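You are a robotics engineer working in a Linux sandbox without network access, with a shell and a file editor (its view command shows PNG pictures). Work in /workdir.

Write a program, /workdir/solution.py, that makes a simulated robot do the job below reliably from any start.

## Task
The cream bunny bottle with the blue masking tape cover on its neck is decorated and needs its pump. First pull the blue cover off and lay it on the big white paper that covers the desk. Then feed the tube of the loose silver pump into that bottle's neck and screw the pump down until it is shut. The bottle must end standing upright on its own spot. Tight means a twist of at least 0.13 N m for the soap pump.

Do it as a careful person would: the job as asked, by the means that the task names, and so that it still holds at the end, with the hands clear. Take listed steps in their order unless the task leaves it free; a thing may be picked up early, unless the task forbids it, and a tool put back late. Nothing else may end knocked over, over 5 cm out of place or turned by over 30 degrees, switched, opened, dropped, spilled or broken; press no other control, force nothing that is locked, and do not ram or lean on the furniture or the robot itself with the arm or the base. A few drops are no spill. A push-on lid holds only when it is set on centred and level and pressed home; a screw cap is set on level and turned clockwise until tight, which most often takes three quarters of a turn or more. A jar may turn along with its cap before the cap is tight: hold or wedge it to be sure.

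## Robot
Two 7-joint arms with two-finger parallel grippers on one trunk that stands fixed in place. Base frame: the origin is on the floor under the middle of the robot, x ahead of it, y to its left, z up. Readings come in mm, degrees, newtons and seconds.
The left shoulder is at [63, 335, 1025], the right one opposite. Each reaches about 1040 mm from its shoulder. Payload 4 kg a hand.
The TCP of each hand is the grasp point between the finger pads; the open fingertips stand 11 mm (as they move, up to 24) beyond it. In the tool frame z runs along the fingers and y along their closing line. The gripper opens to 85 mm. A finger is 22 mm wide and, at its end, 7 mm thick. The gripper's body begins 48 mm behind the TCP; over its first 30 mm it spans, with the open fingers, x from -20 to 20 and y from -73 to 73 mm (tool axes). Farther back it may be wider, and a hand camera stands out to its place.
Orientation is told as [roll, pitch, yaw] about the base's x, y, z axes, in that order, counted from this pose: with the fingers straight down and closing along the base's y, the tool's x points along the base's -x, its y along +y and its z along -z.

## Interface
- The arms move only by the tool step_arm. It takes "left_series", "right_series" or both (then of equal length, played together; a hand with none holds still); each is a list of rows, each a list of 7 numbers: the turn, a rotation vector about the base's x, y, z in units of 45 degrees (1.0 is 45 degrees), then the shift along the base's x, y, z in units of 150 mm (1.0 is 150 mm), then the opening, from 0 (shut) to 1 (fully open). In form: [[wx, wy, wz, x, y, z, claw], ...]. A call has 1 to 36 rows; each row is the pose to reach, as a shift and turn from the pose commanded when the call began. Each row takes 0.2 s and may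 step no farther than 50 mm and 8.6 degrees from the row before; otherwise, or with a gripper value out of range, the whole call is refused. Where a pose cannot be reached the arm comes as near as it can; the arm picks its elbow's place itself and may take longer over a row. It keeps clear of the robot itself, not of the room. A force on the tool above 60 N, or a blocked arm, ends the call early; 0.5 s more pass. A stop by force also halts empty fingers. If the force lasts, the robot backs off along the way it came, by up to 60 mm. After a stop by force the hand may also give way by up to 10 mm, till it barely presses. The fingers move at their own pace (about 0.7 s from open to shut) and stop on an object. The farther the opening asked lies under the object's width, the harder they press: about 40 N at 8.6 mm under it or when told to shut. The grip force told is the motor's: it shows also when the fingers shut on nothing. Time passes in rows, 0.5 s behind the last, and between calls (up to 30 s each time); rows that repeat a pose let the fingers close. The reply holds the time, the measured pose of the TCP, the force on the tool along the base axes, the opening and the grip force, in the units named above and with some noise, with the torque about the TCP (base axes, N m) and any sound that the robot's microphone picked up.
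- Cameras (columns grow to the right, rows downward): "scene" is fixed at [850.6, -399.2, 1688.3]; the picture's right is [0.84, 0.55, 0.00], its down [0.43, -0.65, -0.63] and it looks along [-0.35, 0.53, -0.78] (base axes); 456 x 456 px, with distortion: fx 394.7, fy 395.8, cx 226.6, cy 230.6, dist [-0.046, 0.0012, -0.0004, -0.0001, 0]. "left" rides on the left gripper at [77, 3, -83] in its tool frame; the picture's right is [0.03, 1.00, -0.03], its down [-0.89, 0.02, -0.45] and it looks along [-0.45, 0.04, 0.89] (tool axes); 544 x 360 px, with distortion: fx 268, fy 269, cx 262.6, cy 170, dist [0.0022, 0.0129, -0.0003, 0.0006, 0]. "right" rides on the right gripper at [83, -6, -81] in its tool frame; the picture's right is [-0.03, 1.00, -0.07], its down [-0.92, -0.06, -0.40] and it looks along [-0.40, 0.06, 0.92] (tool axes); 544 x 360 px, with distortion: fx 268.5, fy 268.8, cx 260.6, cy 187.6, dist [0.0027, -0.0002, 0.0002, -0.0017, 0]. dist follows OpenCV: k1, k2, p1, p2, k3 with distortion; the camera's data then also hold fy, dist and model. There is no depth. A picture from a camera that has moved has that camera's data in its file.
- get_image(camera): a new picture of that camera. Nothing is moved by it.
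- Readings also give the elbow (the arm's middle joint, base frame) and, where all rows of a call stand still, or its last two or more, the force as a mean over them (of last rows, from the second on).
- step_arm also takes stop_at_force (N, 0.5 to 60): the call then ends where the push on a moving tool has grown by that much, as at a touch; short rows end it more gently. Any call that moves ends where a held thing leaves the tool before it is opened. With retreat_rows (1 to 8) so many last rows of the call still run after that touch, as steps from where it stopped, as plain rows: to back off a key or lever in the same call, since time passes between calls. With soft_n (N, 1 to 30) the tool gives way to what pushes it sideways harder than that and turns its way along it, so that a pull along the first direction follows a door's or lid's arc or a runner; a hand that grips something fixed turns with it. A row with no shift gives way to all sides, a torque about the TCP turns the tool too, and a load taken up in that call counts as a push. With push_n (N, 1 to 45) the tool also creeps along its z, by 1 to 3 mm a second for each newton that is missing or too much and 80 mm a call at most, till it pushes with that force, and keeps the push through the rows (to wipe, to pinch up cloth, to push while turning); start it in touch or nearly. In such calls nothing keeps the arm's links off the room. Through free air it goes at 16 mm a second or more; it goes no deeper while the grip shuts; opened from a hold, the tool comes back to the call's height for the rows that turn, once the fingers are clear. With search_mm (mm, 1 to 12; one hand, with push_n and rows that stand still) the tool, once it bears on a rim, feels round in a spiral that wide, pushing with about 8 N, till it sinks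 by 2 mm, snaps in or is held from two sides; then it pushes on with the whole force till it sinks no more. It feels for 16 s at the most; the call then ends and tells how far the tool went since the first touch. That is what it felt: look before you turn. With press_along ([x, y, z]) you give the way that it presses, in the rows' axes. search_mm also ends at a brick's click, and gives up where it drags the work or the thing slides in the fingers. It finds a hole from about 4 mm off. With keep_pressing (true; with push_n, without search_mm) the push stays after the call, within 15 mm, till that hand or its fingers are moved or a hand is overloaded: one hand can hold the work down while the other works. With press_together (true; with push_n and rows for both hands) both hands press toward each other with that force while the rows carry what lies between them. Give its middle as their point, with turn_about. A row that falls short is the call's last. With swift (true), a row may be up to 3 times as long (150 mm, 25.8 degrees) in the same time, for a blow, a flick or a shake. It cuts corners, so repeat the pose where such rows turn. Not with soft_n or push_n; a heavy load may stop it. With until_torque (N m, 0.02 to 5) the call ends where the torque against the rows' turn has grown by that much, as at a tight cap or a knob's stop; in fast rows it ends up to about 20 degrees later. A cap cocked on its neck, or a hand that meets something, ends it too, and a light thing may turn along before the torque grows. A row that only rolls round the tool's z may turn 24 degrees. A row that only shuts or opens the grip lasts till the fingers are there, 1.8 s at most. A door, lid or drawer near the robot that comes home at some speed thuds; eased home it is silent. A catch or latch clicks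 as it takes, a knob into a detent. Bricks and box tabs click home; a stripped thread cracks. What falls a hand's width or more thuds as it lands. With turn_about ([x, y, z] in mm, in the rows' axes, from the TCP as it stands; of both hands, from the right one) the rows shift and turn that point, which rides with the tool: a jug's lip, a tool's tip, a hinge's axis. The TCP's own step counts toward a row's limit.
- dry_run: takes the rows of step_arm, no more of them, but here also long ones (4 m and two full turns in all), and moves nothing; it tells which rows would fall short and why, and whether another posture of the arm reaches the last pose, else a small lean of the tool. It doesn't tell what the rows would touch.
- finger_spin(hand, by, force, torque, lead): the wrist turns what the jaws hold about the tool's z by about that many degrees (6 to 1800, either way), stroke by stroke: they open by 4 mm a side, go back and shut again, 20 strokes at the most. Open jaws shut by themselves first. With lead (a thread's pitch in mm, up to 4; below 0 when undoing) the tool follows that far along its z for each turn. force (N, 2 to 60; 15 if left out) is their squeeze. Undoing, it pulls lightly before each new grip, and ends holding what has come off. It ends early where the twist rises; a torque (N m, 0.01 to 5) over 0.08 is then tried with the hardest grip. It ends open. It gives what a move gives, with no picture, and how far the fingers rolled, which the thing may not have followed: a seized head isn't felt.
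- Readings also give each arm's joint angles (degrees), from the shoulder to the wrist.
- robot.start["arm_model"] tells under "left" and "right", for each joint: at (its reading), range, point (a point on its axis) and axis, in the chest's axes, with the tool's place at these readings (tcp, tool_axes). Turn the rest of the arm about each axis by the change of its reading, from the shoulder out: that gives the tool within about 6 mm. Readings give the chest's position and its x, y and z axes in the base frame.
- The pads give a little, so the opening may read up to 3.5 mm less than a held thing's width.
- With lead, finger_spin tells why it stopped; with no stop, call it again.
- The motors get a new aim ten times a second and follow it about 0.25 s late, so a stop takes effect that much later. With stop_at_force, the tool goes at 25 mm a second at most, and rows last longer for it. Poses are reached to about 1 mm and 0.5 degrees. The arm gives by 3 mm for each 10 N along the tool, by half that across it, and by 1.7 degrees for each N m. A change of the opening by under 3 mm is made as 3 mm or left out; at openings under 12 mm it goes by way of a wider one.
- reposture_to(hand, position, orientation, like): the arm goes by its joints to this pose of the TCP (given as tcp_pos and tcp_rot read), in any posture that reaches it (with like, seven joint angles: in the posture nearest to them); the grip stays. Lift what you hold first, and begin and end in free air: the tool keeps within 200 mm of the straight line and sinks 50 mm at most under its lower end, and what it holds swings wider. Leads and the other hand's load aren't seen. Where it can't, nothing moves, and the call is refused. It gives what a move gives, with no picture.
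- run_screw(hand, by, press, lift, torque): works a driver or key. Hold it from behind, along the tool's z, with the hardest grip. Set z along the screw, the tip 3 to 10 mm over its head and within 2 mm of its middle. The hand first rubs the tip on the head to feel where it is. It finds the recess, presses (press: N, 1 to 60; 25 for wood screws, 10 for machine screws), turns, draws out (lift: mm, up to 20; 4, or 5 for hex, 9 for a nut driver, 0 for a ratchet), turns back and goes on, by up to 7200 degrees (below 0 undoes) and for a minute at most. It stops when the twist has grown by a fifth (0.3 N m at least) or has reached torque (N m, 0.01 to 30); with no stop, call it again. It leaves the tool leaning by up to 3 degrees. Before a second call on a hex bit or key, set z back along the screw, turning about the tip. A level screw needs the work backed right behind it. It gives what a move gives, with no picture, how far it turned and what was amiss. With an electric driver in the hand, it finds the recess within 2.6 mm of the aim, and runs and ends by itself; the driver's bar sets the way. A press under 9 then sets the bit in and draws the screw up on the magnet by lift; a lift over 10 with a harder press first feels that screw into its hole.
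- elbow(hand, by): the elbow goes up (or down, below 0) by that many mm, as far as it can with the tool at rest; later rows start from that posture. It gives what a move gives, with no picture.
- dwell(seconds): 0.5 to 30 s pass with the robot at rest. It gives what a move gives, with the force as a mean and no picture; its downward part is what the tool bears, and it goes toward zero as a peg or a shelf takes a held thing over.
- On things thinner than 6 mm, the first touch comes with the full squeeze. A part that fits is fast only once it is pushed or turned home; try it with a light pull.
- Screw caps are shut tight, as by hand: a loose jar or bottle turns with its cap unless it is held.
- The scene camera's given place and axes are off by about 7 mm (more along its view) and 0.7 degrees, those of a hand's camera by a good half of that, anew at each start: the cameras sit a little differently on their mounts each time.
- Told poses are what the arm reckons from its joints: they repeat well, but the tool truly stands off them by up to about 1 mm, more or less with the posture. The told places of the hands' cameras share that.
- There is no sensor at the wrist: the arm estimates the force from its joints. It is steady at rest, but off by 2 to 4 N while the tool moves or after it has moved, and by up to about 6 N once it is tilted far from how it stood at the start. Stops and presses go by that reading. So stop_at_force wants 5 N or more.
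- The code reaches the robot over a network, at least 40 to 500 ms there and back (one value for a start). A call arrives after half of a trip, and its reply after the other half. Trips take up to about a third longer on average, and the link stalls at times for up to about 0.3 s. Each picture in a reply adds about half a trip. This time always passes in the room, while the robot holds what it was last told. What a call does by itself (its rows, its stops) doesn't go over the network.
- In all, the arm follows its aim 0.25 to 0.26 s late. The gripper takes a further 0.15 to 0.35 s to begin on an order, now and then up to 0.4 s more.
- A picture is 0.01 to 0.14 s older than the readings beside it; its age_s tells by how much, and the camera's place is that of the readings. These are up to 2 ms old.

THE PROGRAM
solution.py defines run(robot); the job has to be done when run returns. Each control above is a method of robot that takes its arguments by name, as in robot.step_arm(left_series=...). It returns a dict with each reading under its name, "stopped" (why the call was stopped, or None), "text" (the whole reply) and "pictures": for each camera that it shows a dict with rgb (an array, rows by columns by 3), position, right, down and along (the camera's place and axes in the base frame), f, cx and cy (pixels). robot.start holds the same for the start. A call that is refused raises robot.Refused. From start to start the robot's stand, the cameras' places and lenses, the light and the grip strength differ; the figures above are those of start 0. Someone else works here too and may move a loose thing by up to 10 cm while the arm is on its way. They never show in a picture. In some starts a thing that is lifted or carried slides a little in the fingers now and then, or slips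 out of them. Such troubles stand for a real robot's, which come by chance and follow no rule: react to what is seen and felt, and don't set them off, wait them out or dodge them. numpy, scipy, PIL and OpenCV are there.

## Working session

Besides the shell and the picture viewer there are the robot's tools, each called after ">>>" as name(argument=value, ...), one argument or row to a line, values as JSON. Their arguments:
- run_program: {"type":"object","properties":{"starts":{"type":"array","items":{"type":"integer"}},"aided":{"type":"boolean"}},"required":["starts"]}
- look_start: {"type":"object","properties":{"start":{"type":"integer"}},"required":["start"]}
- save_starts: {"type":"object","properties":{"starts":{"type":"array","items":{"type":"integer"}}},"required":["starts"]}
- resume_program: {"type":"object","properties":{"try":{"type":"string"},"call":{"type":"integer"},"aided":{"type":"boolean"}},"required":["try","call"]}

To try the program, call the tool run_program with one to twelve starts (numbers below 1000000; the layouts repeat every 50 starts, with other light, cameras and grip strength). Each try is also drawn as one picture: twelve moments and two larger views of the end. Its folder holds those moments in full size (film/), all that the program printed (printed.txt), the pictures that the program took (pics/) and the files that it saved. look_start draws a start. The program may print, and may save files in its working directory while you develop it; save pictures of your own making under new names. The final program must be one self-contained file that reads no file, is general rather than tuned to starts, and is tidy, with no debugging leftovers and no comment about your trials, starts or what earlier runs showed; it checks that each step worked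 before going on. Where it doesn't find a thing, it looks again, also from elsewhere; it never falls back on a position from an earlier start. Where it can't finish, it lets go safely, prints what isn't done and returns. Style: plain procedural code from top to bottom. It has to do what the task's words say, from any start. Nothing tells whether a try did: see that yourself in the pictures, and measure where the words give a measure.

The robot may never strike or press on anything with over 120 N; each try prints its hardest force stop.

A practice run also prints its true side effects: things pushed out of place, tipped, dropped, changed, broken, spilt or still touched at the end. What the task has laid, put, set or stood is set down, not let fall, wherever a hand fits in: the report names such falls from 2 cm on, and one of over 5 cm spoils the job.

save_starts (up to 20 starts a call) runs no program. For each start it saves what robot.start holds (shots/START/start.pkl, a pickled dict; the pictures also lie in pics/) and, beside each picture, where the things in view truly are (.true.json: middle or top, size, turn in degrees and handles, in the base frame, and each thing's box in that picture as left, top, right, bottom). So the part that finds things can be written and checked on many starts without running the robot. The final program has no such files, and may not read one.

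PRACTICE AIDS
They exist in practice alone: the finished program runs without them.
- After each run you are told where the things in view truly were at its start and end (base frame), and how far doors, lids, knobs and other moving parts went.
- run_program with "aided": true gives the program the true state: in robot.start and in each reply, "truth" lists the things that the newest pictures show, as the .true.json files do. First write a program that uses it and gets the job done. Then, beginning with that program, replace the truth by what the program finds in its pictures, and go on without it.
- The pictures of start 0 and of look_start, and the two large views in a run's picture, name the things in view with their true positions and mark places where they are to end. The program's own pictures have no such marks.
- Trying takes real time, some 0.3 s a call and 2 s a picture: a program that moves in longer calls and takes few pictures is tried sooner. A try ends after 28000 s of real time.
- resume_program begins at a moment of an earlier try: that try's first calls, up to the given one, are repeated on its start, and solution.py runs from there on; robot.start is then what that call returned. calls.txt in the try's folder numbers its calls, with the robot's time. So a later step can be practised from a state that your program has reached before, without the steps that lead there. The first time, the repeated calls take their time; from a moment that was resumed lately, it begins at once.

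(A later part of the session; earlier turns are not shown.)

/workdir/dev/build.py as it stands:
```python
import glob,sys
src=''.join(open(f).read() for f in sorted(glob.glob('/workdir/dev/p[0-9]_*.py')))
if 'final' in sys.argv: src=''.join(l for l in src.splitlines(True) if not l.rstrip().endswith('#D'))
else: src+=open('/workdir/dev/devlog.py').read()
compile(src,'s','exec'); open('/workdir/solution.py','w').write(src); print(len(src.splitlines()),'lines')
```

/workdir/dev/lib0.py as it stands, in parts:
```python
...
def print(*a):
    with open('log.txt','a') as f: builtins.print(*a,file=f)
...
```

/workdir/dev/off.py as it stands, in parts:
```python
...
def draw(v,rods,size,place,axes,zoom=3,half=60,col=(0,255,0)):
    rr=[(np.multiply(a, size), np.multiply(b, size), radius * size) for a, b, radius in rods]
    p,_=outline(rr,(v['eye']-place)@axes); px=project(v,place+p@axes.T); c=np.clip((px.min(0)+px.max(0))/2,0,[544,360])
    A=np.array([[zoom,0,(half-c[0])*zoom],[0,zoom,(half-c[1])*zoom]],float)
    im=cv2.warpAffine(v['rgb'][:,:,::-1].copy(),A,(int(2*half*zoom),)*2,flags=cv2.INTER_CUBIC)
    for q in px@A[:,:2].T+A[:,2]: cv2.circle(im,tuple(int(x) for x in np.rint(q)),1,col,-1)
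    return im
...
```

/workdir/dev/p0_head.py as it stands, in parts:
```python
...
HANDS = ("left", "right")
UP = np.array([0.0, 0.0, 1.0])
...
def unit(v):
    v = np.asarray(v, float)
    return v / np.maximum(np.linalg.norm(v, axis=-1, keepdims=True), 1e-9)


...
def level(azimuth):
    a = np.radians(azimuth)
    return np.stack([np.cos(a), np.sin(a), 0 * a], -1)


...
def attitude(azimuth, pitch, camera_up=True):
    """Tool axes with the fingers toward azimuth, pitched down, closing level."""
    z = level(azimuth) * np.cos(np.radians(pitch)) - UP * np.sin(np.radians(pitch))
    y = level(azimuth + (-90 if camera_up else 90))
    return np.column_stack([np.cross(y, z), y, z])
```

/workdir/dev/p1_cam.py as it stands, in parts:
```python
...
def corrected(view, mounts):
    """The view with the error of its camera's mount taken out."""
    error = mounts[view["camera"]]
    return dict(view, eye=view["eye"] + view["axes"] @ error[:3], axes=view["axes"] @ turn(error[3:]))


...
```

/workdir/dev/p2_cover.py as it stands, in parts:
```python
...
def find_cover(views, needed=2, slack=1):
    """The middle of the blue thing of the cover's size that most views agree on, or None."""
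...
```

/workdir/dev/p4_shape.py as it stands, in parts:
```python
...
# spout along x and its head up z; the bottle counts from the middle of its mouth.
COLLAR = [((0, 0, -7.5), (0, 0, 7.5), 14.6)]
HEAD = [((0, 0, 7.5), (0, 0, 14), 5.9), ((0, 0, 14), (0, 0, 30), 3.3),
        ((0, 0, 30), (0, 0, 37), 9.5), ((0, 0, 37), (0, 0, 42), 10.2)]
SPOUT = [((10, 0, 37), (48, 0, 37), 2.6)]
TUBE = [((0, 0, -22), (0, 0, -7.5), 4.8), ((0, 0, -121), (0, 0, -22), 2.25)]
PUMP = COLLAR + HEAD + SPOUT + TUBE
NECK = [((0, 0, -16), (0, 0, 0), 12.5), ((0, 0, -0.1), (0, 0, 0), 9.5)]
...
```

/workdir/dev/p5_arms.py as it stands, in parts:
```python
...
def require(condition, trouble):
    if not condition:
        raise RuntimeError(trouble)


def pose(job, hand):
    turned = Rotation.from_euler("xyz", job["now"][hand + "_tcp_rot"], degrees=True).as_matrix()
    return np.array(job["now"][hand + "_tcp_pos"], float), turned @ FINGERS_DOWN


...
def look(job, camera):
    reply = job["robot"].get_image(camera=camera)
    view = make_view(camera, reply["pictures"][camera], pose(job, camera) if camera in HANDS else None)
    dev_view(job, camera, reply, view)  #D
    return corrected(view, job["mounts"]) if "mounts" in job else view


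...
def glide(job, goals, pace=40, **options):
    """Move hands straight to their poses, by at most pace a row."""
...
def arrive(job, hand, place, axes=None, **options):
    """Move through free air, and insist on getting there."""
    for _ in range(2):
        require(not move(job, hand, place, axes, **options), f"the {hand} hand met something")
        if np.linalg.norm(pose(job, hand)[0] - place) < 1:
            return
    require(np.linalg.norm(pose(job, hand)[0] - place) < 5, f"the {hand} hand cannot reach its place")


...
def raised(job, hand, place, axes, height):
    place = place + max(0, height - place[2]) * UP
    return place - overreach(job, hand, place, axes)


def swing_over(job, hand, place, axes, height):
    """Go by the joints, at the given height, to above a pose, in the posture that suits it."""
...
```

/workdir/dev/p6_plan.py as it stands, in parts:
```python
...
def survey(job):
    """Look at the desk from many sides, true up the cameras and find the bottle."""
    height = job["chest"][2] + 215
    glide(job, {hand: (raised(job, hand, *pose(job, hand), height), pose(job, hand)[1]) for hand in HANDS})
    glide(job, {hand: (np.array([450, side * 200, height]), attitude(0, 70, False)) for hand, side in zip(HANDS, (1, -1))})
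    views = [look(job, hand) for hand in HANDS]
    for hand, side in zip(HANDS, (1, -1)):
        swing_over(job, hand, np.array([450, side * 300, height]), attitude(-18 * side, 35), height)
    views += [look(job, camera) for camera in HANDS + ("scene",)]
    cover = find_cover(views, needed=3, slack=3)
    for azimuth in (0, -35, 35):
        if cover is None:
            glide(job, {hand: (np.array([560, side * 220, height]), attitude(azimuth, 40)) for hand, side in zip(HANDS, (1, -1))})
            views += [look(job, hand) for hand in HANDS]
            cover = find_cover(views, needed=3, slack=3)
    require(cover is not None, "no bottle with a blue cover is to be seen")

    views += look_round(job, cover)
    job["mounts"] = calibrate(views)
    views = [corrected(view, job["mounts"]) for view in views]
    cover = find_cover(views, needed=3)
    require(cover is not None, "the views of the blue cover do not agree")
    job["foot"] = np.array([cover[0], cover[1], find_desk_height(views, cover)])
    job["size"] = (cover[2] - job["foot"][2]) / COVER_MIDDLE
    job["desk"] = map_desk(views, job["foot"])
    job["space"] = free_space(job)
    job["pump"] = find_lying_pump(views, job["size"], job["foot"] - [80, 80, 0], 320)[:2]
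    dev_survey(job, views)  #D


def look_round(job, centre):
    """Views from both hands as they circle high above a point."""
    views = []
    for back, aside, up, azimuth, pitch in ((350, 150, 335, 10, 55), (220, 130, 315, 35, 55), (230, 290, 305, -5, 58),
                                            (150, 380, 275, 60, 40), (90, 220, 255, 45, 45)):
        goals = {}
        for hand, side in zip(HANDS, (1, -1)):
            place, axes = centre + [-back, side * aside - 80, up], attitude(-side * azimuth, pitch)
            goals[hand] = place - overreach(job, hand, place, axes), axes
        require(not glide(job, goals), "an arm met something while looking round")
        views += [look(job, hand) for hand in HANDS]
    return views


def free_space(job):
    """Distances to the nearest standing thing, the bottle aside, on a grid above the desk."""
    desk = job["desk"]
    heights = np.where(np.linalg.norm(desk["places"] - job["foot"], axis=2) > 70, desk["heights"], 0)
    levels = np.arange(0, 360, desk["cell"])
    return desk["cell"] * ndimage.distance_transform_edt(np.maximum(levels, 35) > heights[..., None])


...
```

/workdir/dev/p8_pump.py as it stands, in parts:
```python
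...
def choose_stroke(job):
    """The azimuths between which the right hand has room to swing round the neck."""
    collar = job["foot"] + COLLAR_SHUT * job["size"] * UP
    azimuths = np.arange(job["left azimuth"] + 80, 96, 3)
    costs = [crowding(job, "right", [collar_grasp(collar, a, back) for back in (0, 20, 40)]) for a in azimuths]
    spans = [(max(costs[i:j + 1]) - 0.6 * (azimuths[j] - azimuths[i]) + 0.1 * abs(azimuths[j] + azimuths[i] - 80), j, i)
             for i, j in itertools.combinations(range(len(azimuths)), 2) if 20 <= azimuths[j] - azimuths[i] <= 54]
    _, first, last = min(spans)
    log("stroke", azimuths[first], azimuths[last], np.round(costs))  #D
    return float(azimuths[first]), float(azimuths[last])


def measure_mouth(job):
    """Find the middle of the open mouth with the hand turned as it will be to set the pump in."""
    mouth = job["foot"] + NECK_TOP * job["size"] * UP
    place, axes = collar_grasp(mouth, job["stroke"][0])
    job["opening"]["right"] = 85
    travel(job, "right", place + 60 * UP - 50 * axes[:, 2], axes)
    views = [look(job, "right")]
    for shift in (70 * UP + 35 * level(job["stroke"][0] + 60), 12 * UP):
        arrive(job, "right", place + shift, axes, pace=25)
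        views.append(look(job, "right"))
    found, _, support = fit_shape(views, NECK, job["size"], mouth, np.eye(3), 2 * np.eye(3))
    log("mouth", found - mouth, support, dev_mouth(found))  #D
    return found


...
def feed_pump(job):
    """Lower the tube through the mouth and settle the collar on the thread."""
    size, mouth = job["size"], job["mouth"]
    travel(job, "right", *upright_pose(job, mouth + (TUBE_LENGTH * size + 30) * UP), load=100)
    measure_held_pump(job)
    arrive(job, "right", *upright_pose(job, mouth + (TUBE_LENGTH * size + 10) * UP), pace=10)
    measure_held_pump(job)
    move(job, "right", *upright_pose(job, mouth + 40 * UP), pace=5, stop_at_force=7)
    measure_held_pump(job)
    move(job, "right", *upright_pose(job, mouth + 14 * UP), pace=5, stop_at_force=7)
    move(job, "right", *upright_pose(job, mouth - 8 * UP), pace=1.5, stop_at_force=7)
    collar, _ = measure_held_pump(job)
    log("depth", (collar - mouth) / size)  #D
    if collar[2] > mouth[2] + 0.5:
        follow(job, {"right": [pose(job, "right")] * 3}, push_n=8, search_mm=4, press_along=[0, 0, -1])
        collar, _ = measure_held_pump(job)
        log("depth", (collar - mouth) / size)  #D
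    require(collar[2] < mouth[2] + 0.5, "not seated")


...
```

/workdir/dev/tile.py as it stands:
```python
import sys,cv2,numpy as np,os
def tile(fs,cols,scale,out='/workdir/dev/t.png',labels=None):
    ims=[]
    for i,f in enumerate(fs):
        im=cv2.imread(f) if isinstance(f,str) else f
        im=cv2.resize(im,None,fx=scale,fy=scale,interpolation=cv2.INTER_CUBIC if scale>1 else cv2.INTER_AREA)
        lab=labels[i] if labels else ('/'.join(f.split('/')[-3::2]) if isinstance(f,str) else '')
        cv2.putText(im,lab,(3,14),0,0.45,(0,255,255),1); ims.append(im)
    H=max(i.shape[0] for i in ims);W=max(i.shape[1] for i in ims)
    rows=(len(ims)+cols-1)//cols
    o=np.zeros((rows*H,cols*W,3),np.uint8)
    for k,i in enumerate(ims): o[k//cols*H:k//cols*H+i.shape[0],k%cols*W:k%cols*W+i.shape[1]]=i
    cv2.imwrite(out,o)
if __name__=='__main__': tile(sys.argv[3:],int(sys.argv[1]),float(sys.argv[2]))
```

```bash
cd /workdir && cut -c1-200 runs/013_start1/log.txt | sed -n '5,14p;36,200p'
```

```text
  view 0 left
  view 1 right
    l 11.5 [ 495.5  251.6 1239.5] az -38.5 pt 67.9 F [1.3, 0.0, -1.2] M 0.13 gap 85.2 q [  62   11   78   71  -28   93 -121] [  69   10   83   84  -26   81 -119]
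    l 15.3 [ 499.6  287.6 1240.3] az -44.0 pt 54.7 F [0.8, -0.1, 0.3] M -0.09 gap 85.2 q [ 43   0  59  81 -31  81 -67] [ 40  -1  55  93 -31  70 -62]
    l 19.5 [ 476.4  305.1 1239.8] az -33.7 pt 42.2 F [1.1, 1.0, -1.2] M -0.01 gap 85.2 q [ 10 -11  27  98 -35  63  -8] [ 11 -11  28 102 -36  60  -5]
    l 23.6 [ 450.   300.7 1239.8] az -17.9 pt 35.0 F [1.4, 0.2, 0.2] M 0.15 gap 85.2 q [-16 -22   1 112 -39  48  51] [-18 -22   0 112 -40  49  52]
    r 27.5 [ 442.5 -221.  1239.8] az 27.1 pt 58.3 F [2.1, 4.0, 0.4] M -0.17 gap 85.2 q [ -8  -9 -12  87 -14  72 102] [ -9 -10 -13  92 -15  69 104]
    r 31.3 [ 449.9 -300.3 1240.3] az 18.0 pt 35.0 F [4.2, 5.1, -0.7] M -0.2 gap 85.2 q [-18 -22   0 112 -40  49  51] [-18 -22   0 112 -40  49  52]
  view 2 left
  view 3 right
survey [744.5  154.25 731.47] 1.0 [-110.14 -199.54   15.36] | err [0.5  0.25 1.58] tilt 0 | err [-0.12  0.03  0.8 ] axis err [-0.01  0.06  0.  ] yaw -85.0 tilt 89 h 15.0 pl -0.0 btilt 0 byaw -86.0 59.
left (np.float64(95.57460489270194), -53) -0.37
    l 71.4 [-90.   137.25 394.53] az -45.0 pt 44.8 F [0.9, 0.7, -1.1] M -0.01 gap 85.2 q [-29  22 -21  82 -36  55  72] 
    l 75.8 [ 54.4  339.45 398.83] az 9.2 pt 24.6 F [1.5, 0.2, -0.5] M -0.04 gap 85.2 q [-22  28 -11  88  19  -1  18] [-21  28 -10  89  29  -2   8]
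    l 80.7 [-46.4   61.65 329.53] az -52.8 pt 21.9 F [1.1, 0.3, -1.2] M 0.11 gap 85.2 q [-15  34  -1  95  94 -58 -57] [-14  34   0  95  94 -59 -57]
    l 82.5 [-47.1   62.75 190.23] az -53.0 pt 21.7 F [1.3, 0.5, -0.7] M -0.02 gap 85.2 q [-16  48  -2 100  83 -58 -34] 
  view 15 left
left sees [ -1.46   0.53 139.58]
    l 84.9 [-46.1   62.05  49.03] az -53.2 pt 22.4 F [2.5, -0.3, -1.1] M -0.13 gap 85.2 q [-16  66  -4  96  77 -59 -18] 
    l 87.2 [-5.6   5.65 21.53] az -53.3 pt 22.1 F [1.6, 0.7, -1.4] M -0.24 gap 85.2 q [-10  71  -5  88  72 -55 -20] 
    l 88.4 [-4.3   6.25 20.63] az -52.7 pt 22.1 F [1.2, 0.7, -0.9] M -0.31 gap 85.2 q [-10  71  -5  88  71 -55 -20] 
    l 90.9 [-4.1   6.75 19.93] az -52.7 pt 22.0 F [0.8, -0.5, -1.5] M 0.02 gap 61.6 q [-10  71  -5  88  71 -55 -20] 
cover -11.39 37.0 -0.71 [ -13.8  -101.66   26.88] 30.0
    r 93.5 [ -90.1  -301.45  394.33] az 45.0 pt 44.8 F [4.8, 5.4, 0.9] M 0.11 gap 60.4 q [-141  -28 -119   84  -70   68   80] 
    r 97.4 [-178.6  -273.95  632.53] az 37.2 pt 28.8 F [5.4, 5.6, -1.1] M -0.07 gap 60.4 q [-80  -4 -80  78 -44  54  53] [-82  -6 -79  78 -48  56  55]
    r 101.0 [ -78.   -279.75  580.13] az 41.0 pt 29.1 F [5.7, 5.7, -0.6] M 0.1 gap 60.4 q [-24  16 -39  72 -26  44  30] [-24  16 -40  72 -26  44  30]
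    r 104.7 [-42.3  -31.85 329.43] az 37.0 pt 44.8 F [4.1, 4.1, -0.1] M 0.26 gap 60.4 q [34 38 -1 66 -2 31  4] [34 38  0 65 -4 31  5]
    r 106.4 [-43.4  -32.25 200.23] az 37.4 pt 44.9 F [2.8, 3.8, -0.1] M 0.08 gap 60.4 q [33 46 -3 77 -3 12  6] 
    r 107.7 [-43.   -33.05 197.93] az 36.4 pt 45.1 F [3.0, 4.1, -0.3] M 0.06 gap 60.4 q [34 46 -1 77 -2 12  5] 
  view 16 right
right sees [2.45 1.2  0.  ]
    r 110.3 [ -6.5   -5.35 156.03] az 37.4 pt 45.3 F [3.3, 4.6, 0.1] M 0.04 gap 60.4 q [33 55 -2 66 -2 15  6] 
    r 112.6 [ -6.7   -5.25 156.53] az 37.5 pt 45.3 F [2.4, 5.1, -0.2] M 0.03 gap 31.2 q [33 55 -2 66 -2 14  6] 
    r 116.6 [ -7.1   -5.45 202.33] az 37.4 pt 45.2 F [2.9, 3.9, -0.6] M 0.02 gap 31.2 q [34 51 -2 64 -2 20  5] 
      ! heard: pop
    r 118.3 [ -13.6  -101.95  201.93] az 30.0 pt 44.9 F [3.8, 5.1, -0.8] M -0.19 gap 31.2 q [30 44  0 80 -3 11  3] 
    r 120.2 [ -13.4  -101.05   86.23] az 29.7 pt 44.9 F [4.3, 4.8, 1.3] M -0.16 gap 31.2 q [29 54  0 83 -3 -3  4] 
    r 121.8 [ -13.7  -102.45   45.13] az 30.4 pt 44.9 F [4.4, 3.9, 0.2] M 0.22 gap 31.2 q [28 59 -2 83 -2 -7  4] 
    r 126.5 [ -13.7  -100.95   27.63] az 29.7 pt 45.2 F [3.9, 4.0, 0.2] M 0.06 gap 31.2 q [29 61 -1 83 -3 -8  3] 
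      ! stopped in row 17 (right hand): the force on the tool changed by as much as was asked; the commanded pose now lies on the row's line, as far along as the tool got
    r 128.7 [ -14.3  -101.35   27.43] az 29.7 pt 45.2 F [3.7, 4.5, -0.4] M 0.06 gap 55.5 q [29 61 -1 83 -3 -8  3] 
    r 130.4 [ -13.9  -101.75   77.43] az 29.7 pt 45.3 F [4.2, 4.2, 0.2] M 0.0 gap 55.5 q [29 55  0 83 -3 -3  3] 
  view 17 right
laid True [ -4.85 -96.66  10.04]
stroke 81 27 [  0.   0.   0.   0.   0.   0.   0.   0.   0.   0.   0.   0.   0.   0.   0.   0.   0.   0.   0.   0.   0.   0. 401.]
    r 133.5 [ -14.1  -101.95  329.63] az 29.7 pt 45.4 F [3.8, 3.9, -0.3] M -0.03 gap 85.2 q [31 36  2 68 -3 30  2] 
    r 136.8 [-30.7  -81.15 330.53] az 63.9 pt 47.9 F [3.1, 3.4, 0.6] M 0.23 gap 85.2 q [ 22  44   2  53 -36  55  44] [ 21  46   1  61 -39  47  51]
    r 140.7 [ -8.7  -58.15 329.23] az 81.0 pt 19.9 F [4.4, 3.3, -0.1] M 0.61 gap 85.2 q [ 11  56  -4  53 -73  63 101] [ 12  55   0  53 -76  64 101]
    r 142.5 [ -9.8  -59.25 230.63] az 81.0 pt 20.0 F [4.2, 3.5, -1.4] M 0.73 gap 85.2 q [ 10  62  -5  58 -78  60 113] 
    r 143.6 [ -9.7  -57.95 230.23] az 81.0 pt 20.1 F [3.7, 3.6, -1.1] M 0.63 gap 85.2 q [ 10  62  -5  58 -78  60 113] 
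  view 18 right
    r 145.8 [-28.9    9.65 223.93] az 80.9 pt 20.1 F [3.8, 3.5, 0.4] M 0.38 gap 85.2 q [ 16  63  -7  58 -79  53 113] 
  view 19 right
    r 148.1 [ -1.7  -12.05 165.13] az 80.9 pt 19.7 F [4.7, 3.3, -0.7] M 0.61 gap 85.2 q [ 14  70  -6  52 -80  56 116] 
  view 20 right
mouth [ 1.85  1.25 -1.43] 0.7 | err [ 1.34  1.5  -0.84] tilt 0
pick 8.91
    r 150.9 [ -1.6  -11.95 328.83] az 80.9 pt 20.0 F [4.4, 2.8, -1.9] M 0.73 gap 60.4 q [ 16  58  -1  46 -74  61  96] 
    r 154.2 [-98.7  -66.05 329.53] az 82.0 pt 54.3 F [1.0, 2.7, 0.4] M 0.18 gap 60.4 q [ 23  45  -1  48 -31  71 122] [ 23  45  -1  54 -33  64 127]
    r 157.3 [-117.2  -201.05  329.73] az 9.1 pt 70.9 F [0.8, 2.5, -0.8] M -0.05 gap 60.4 q [ 30  32   0  62   7  67 158] [ 30  32   0  62   7  68 158]
    r 159.2 [-117.9  -200.05  178.13] az 8.5 pt 71.1 F [1.0, 2.0, 0.3] M 0.02 gap 60.4 q [ 30  39   0  80   9  44 153] 
  view 21 right
    r 161.5 [-116.9  -200.45   87.63] az 9.2 pt 70.8 F [1.8, 2.3, 0.1] M 0.05 gap 60.4 q [ 31  46   2  85  10  31 152] 
  view 22 right
pump seen [-1.74  0.4   0.  ] 0.56 | err [-1.86  0.43  0.8 ] axis err [-0.01  0.09  0.  ] yaw -85.0 tilt 89 h 15.0 pl -0.0 btilt 0 byaw -86.0
    r 164.4 [-118.6  -200.95   27.73] az 9.2 pt 70.9 F [1.8, 2.3, 0.6] M 0.22 gap 60.4 q [ 31  51   2  87  12  24 149] 
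    r 166.7 [-118.4  -200.85   28.13] az 10.3 pt 71.0 F [2.3, 2.8, 0.7] M 0.1 gap 31.6 q [ 31  51   2  87  12  24 150] 
    r 168.7 [-119.   -201.05   87.63] az 9.7 pt 71.3 F [1.5, 2.7, 0.3] M -0.03 gap 31.6 q [ 30  46   2  85  10  32 152] 
    r 171.4 [-118.9  -201.15  429.43] az 9.8 pt 71.5 F [1.8, 1.7, 0.0] M 0.28 gap 31.6 q [ 28  34  -3  41   8  88 160] 
    r 176.2 [-96.8  -70.05 430.03] az 78.6 pt 53.0 F [2.1, 2.6, -0.2] M 0.34 gap 31.6 q [ 22  44  -3  30 -28  83 116] [ 22  45  -1  36 -30  77 119]
    r 180.5 [ -0.2  -11.65 430.43] az 81.2 pt 20.1 F [4.0, 3.4, -0.4] M 0.49 gap 31.6 q [ 15  57  -3  31 -64  67  78] [ 16  57   0  32 -67  67  79]
    r 182.4 [ -1.1  -10.45 301.93] az 80.7 pt 20.2 F [4.2, 3.2, -0.9] M 0.55 gap 31.6 q [ 14  60  -7  48 -70  58  99] 
    r 183.6 [ -0.2  -11.45 301.93] az 81.3 pt 20.3 F [4.1, 3.1, -0.9] M 0.85 gap 31.6 q [ 14  61  -7  46 -70  59  98] 
held before | err [-0.24  0.18  2.21] axis err [ 0.1   0.14 -0.  ] yaw 95.0 tilt 0 h 293.2 pl -0.0 btilt 0 byaw -86.0
  view 23 right
  view 24 scene
held [-2.19  0.55 14.25] [ 0.42  0.6  12.49] 0.61 | err [ 0.69 -0.57  4.26] axis err [-0.63 -1.55 -0.02] yaw 95.0 tilt 0 h 294.2 pl -0.0 btilt 0 byaw -86.0
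    r 186.7 [ -0.7  -10.15 280.73] az 80.9 pt 21.7 F [4.7, 3.2, -0.1] M 0.67 gap 31.6 q [ 14  61  -7  48 -69  57  99] 
held before | err [ 0.74 -0.95  5.79] axis err [-0.64 -1.94  0.03] yaw 95.0 tilt 2 h 271.2 pl -0.0 btilt 0 byaw -86.0
  view 25 right
  view 26 scene
held [ 0.42  0.6  12.49] [-0.7   0.52 11.56] 0.58 | err [ 0.45 -2.2   5.1 ] axis err [-0.29 -0.5   0.01] yaw 95.0 tilt 2 h 271.2 pl -0.0 btilt 0 byaw -86.0
    r 192.9 [ -0.2   -9.15 188.83] az 80.8 pt 20.7 F [3.6, 3.8, -0.2] M 0.58 gap 31.6 q [ 12  69 -11  51 -73  53 111] 
held before | err [ 0.51 -2.08  5.36] axis err [-0.2  -0.29  0.  ] yaw 95.0 tilt 1 h 179.2 pl -0.0 btilt 0 byaw -86.0
  view 27 right
  view 28 scene
held [-0.7   0.52 11.56] [-0.98  0.41 11.89] 0.44 | err [ 0.43 -1.85  3.98] axis err [-0.19  0.11 -0.  ] yaw 95.0 tilt 1 h 180.2 pl -0.0 btilt 0 byaw -86.0
    r 196.6 [ -0.5   -9.15 163.03] az 81.3 pt 20.0 F [3.8, 3.3, -0.7] M 0.53 gap 31.6 q [ 12  72 -10  50 -75  54 114] 
    r 199.2 [  0.3   -9.05 160.03] az 81.3 pt 19.7 F [4.7, 2.8, 0.3] M 0.67 gap 31.6 q [ 12  72 -11  50 -75  54 115] 
      ! stopped in row 9 (right hand): the force on the tool changed by as much as was asked; the commanded pose now lies on the row's line, as far along as the tool got
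held before | err [ 0.38 -1.6   4.37] axis err [0.1  0.28 0.  ] yaw 95.0 tilt 1 h 151.2 pl -0.0 btilt 0 byaw -86.0
  view 29 right
  view 30 scene
held [-0.98  0.41 11.89] [-1.04 -0.35 12.35] 0.43 | err [-0.31 -2.08  4.16] axis err [0.69 0.21 0.  ] yaw 95.0 tilt 1 h 151.2 pl -0.0 btilt 0 byaw -86.0
depth [-0.17  0.9  10.66]
    r 210.5 [ -0.9  -12.85 151.03] az 81.3 pt 19.8 F [3.8, 5.8, 0.6] M 0.68 gap 31.6 q [ 12  73 -12  50 -74  54 115] 
      ! the right tool went since the first touch: [-0.2, -3.6, -8.8]
      ! stopped in row 3 (right hand): it sank and bears again, or is held from two sides; the commanded pose is now the measured one
held before | err [-0.05 -1.4   4.14] axis err [ 0.5  -0.32 -0.  ] yaw 95.0 tilt 0 h 142.2 pl -0.0 btilt 0 byaw -86.0
  view 31 right
  view 32 scene
held [-1.04 -0.35 12.35] [-1.28 -0.26 12.04] 0.38 | err [-0.02 -1.79  4.01] axis err [ 1.92  0.8  -0.04] yaw 95.0 tilt 0 h 142.2 pl -0.0 btilt 0 byaw -86.0
depth [-1.36 -3.27  1.55]
end 210.5 270.98
```

View /workdir/runs/013_start1/film.png

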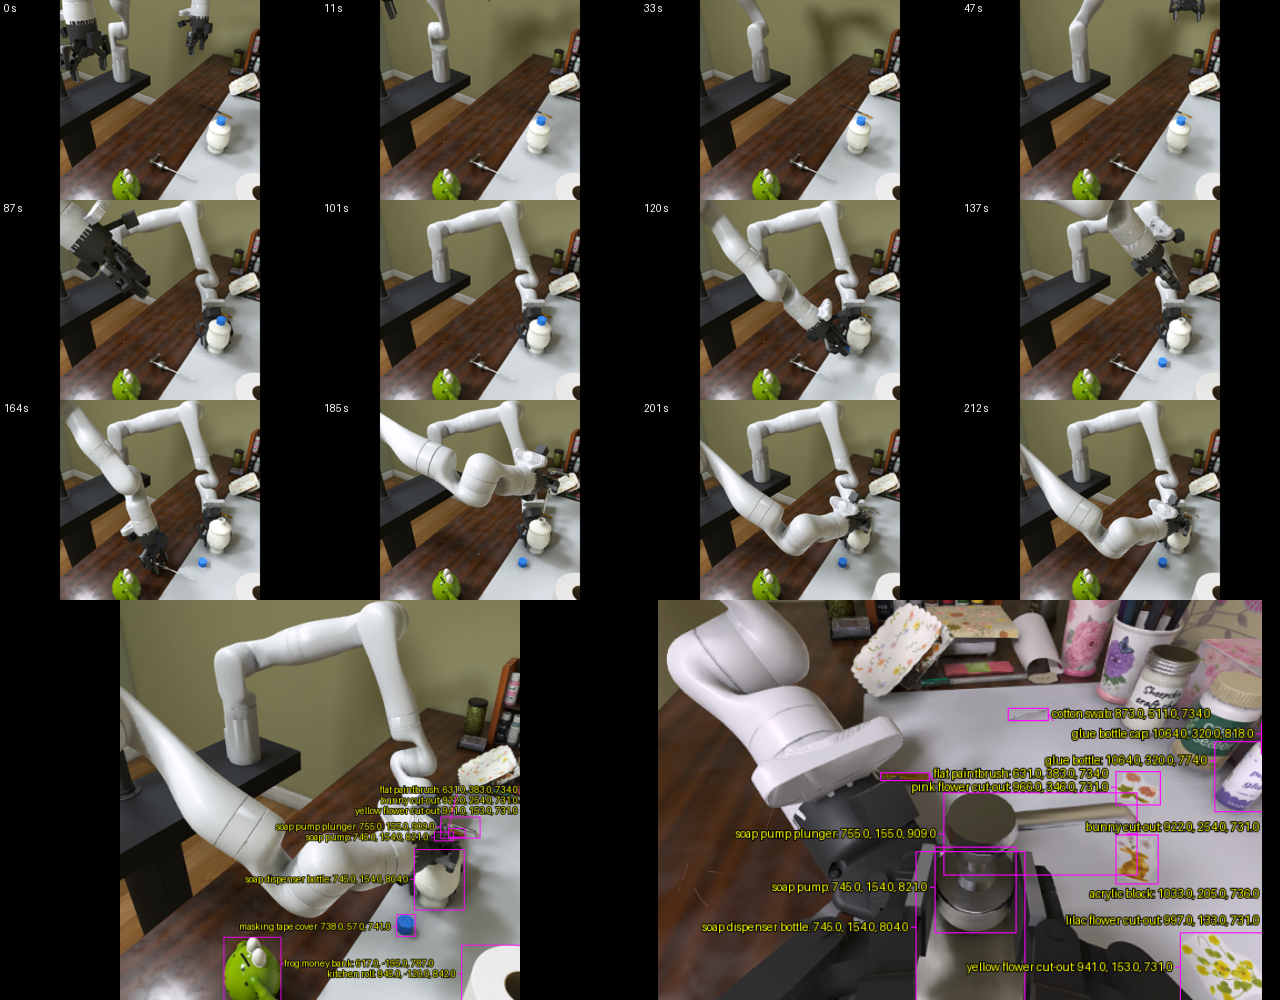

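```bash
cd /workdir/dev && cat >> off.py <<'E'
def load(d):
    D=pickle.load(open(glob.glob('/workdir/runs/'+d)[0]+'/dev.pkl','rb')); J=D['job']; V=[]
    for v in D['views']:
        v['rgb']=cv2.imdecode(v['rgb'],1); v['visible']=cv2.imdecode(v['visible'],0); v['raw']=(v['eye'],v['axes'])
        V.append(corrected(v,J['mounts']) if 'mounts' in J else v)
    return V,J
def mapim(J):
    D=J['desk']
    rgb=np.nan_to_num(np.exp(D['plan']@np.linalg.inv(np.float32([[1 / 3, 1, -1], [1 / 3, 0, 2], [1 / 3, -1, -1]])))-20).clip(0,255).astype(np.uint8)[:,:,::-1].copy()
    return np.vstack([rgb,cv2.applyColorMap((D['heights']/270*255).clip(0,255).astype(np.uint8),cv2.COLORMAP_JET)])
def true_pump(T):
    s=T['soap dispenser bottle']['size'][2]/145; a=-unit(T['soap pump plunger']['axis'])
    return np.array(T['soap pump']['centre'])+52.2*s*a,a
def log(*a): print(*a)
E
cat > a10.py <<'E'
from off import *
V,J=load('013_start1'); s=J['size']
outs=[draw(V[i],NECK,s,J['mouth'],np.eye(3),5,60) for i in(18,19,20)]
for i in(23,27):
    v=V[i]; p,R=v['tool']; h=V[i+2]['held']
    outs.append(draw(v,PUMP[:-1],s,p+R@h[0],R@h[1],2.7,112))
outs.append(cv2.resize(mapim(J),None,fx=1.58,fy=1.58))
outs+=[V[i]['rgb'][:,:,::-1].copy() for i in(15,23,24)]
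tile(outs,3,1)
print(J['mounts'])
E
python3 a10.py
```

```text
{'left': array([ 1.47, -3.43,  1.31,  0.09, -0.03, -0.02]), 'right': array([-3.21,  0.06, -7.02,  0.  ,  0.37, -0.37]), 'scene': array([  1.78,  -2.01, -12.39,   0.  ,   0.07,  -0.29])}
```

View /workdir/dev/t.png

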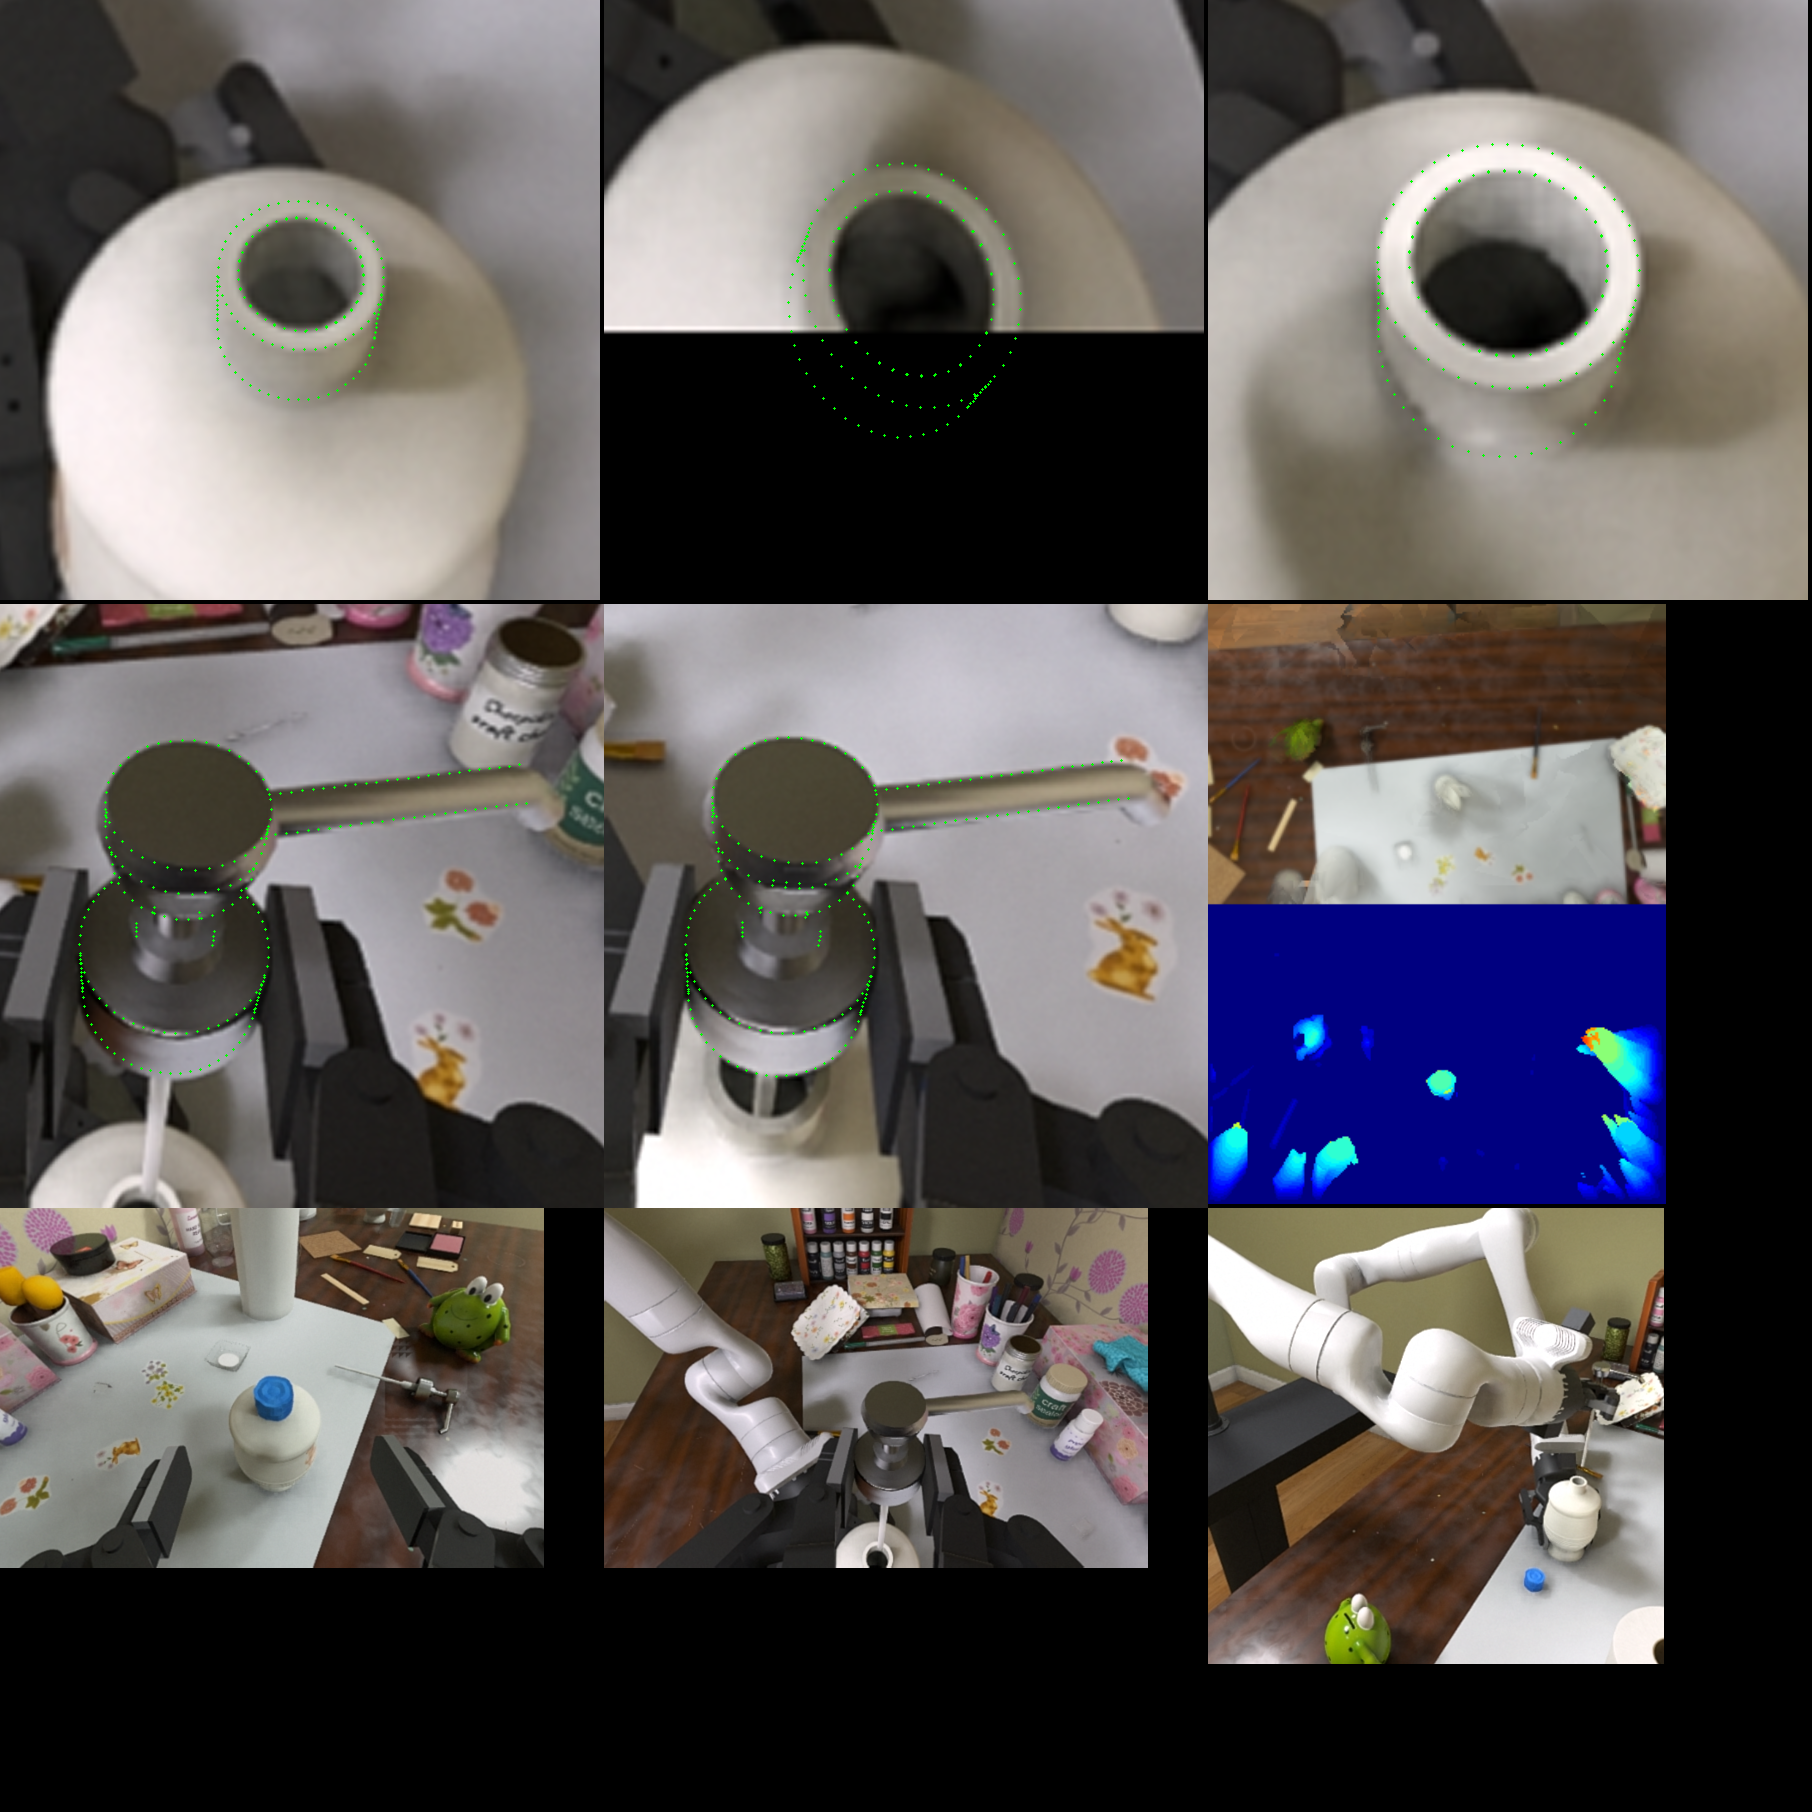

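```bash
cd /workdir/dev && cat > a11.py <<'E'
from off import *
cfg=[(690,0,700),(700,150,720),(770,80,760),(840,60,815),(800,200,800)]
pts=np.array([(x,y,h) for x in range(-340,121,55) for y in range(-480,441,60) for h in(125,240) if np.hypot(x,y)<500 and x<0.3*abs(y)])
pts=np.vstack([pts,[(-120,-190,15)]*15,[(0,0,145)]*10,[(x,y,0) for x in(0,100,200) for y in(-300,-200,-100)]])
def cams(P,b):
    out=[]
    for side in(1,-1):
        L=[(np.array([450,side*200,1240.]),attitude(0,70,False)),(np.array([560,side*280,1240.]),attitude(-18*side,38))]
        L+=[(np.array(b)+[-back,side*aside-50,up+143],attitude(-side*az,pt)) for back,aside,up,az,pt in P]
        for p,R in L:
            arm=p-310*R[:,2]-[60,330*side,1025]; f=arm*[1,1,0]; p=p-unit(f)*max(0,np.linalg.norm(f)-np.sqrt(max(712**2-arm[2]**2,0)))
            t=np.radians(25.5); out.append((p+R@[80,0,-80],R@np.array([[0,1,0],[-np.cos(t),0,-np.sin(t)],[-np.sin(t),0,np.cos(t)]]).T))
    return out
def score(P,show=False):
    tot=0
    for b in cfg:
        X=pts+b; S=[];D=[]
        for e,A in cams(P,b):
            q=(X-e)@A; u,v=q[:,0]/q[:,2],q[:,1]/q[:,2]
            m=np.minimum.reduce([.98-abs(u),.62-abs(v),np.maximum(.15-v,.25-abs(u))])
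            S.append(np.clip(m/.15+.3,0,1)*(q[:,2]>50)); D.append(unit(X-e))
        S=np.array(S);D=np.array(D); n=S.sum(0); m=(S[...,None]*D).sum(0)/(n[:,None]+1e-6)
        sp=(S*((D-m)**2).sum(2)).sum(0)
        tot+=np.mean(np.log(sp+.1)+np.log(n+.5))
        if show: print(b,np.percentile(n,[0,10,50]),np.percentile(sp,[0,10,50]),n[-20],n[-10])
    return tot
old=np.array(((350, 150, 335, 10, 55), (220, 130, 315, 35, 55), (230, 290, 305, -5, 58),(150, 380, 275, 60, 40), (90, 220, 255, 45, 45)),float)
print(score(old,True))
P=np.array([(380,150,360,5,45),(220,130,330,35,55),(300,330,340,0,45),(150,480,300,60,40),(60,330,280,70,35),(120,170,300,-25,45)],float)
lo=[0,140,250,-25,25];hi=[400,520,400,70,70]; rng=np.random.default_rng(0); s=score(P)
for i in range(2500):
    Q=P.copy();k=rng.integers(6); Q[k]=np.clip(Q[k]+rng.normal(size=5)*[50,50,30,12,8]*rng.uniform(.2,1.5),lo,hi); t=score(Q)
    if t>s: P,s=Q,t
print(P.round(),score(P,True))
E
time python3 a11.py
```

```text
(690, 0, 700) [0.   2.4  6.84] [0.   0.08 1.31] 12.885195876954121 13.510494203262288
(700, 150, 720) [0.   2.16 6.9 ] [0.   0.09 1.31] 11.885195876954121 13.470109600857544
(770, 80, 760) [0.37 2.6  7.02] [0.   0.15 1.46] 12.965553751274268 13.534717935910768
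(840, 60, 815) [1.  2.7 7.3] [0.   0.16 1.63] 13.746396713490533 11.916930852144064
(800, 200, 800) [0.   2.6  7.09] [0.   0.19 1.54] 13.378867968121876 12.974227982296568
10.280973653579514
(690, 0, 700) [ 6.72  9.92 13.41] [1.16 3.65 6.08] 14.989666306834897 15.97577626735152
(700, 150, 720) [ 6.72  9.96 13.3 ] [1.22 3.81 6.  ] 13.989666306834897 15.935391664946776
(770, 80, 760) [ 6.72 10.   14.  ] [1.08 3.79 6.09] 15.070024181155043 16.0
(840, 60, 815) [ 7.81 10.28 14.  ] [1.02 3.74 6.02] 15.850867143371309 14.382212916233296
(800, 200, 800) [ 6.81 10.19 13.7 ] [0.85 3.59 6.11] 15.483338398002651 15.4395100463858
[[400. 520. 340.  44.  25.]
 [400. 520. 338.  43.  25.]
 [400. 520. 337.  42.  25.]
 [203. 520. 296.  55.  25.]
 [287. 520. 326.  49.  25.]
 [400. 520. 338.  43.  25.]] 21.820725191072576
real	0m18.918s
user	0m18.974s
sys	0m0.052s
```

```bash
cd /workdir/dev && python3 - <<'E'
def sub(f,*pairs):
    s=open(f).read()
    for a,b in zip(pairs[::2],pairs[1::2]):
        assert a in s,(f,a); s=s.replace(a,b)
    open(f,'w').write(s)
open('sub.py','w').write('''def sub(f,*pairs):
    s=open(f).read()
    for a,b in zip(pairs[::2],pairs[1::2]):
        assert a in s,(f,a); s=s.replace(a,b)
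    open(f,'w').write(s)
def between(f,a,b,new):
    s=open(f).read(); i=s.index(a); j=s.index(b,i) if b else len(s); open(f,'w').write(s[:i]+new+s[j:])
''')
from sub import *
sub('p4_shape.py','7.5), 14.6)','7.5), 15.4)','14), 5.9)','14), 6.3)','30), 3.3)','30), 3.5)','37), 9.5)','37), 10)','42), 10.2)','42), 10.8)','37), 2.6)','37), 2.8)')
sub('p5_arms.py','- place) < 1:','- place) < 2:')
between('p6_plan.py','    height = job["chest"][2] + 215','    require(cover is not None, "no bottle','''    height = job["chest"][2] + 215
    glide(job, {hand: (raised(job, hand, *pose(job, hand), height), pose(job, hand)[1]) for hand in HANDS})
    glide(job, {hand: (np.array([450, side * 200, height]), attitude(0, 75, False)) for hand, side in SIDES})
    views = [look(job, hand) for hand in HANDS]
    for ahead, aside, azimuth in ((560, 280, 0), (620, 170, 0), (560, 280, -35), (560, 280, 35)):
        for hand, side in SIDES:
            swing_over(job, hand, np.array([ahead, side * aside, height]), attitude(azimuth - 18 * side, 38), height)
        views += [look(job, camera) for camera in HANDS + ("scene",)]
        cover = find_cover(views, needed=3, slack=3)
        if cover is not None:
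            break
''')
between('p6_plan.py','    for back, aside, up, azimuth, pitch in','def free_space','''    for back, aside, up, azimuth, pitch in ((220, 140, 315, 30, 55), (380, 170, 350, 8, 32), (360, 450, 340, 40, 30),
                                            (230, 330, 320, 5, 55), (130, 450, 280, 60, 32), (80, 240, 260, 45, 45)):
        for hand, side in SIDES:
            place = centre + [-back, side * aside - 60, up]
            swing_over(job, hand, place, attitude(-side * azimuth, pitch), place[2])
            views.append(look(job, hand))
    return views


''')
sub('p0_head.py','UP = np','SIDES = (("left", 1), ("right", -1))\nUP = np')
sub('p8_pump.py','(70 * UP + 35 * level(job["stroke"][0] + 60), 12 * UP)','(50 * UP - 60 * level(job["stroke"][0] + 50), 12 * UP)',
'mouth[2] + 0.5','mouth[2] + 2','0.1 * abs(azimuths[j] + azimuths[i] - 80)','0.004 * (azimuths[j] + azimuths[i] - 80) ** 2')
E
python3 build.py
```

```text
1027 lines
```

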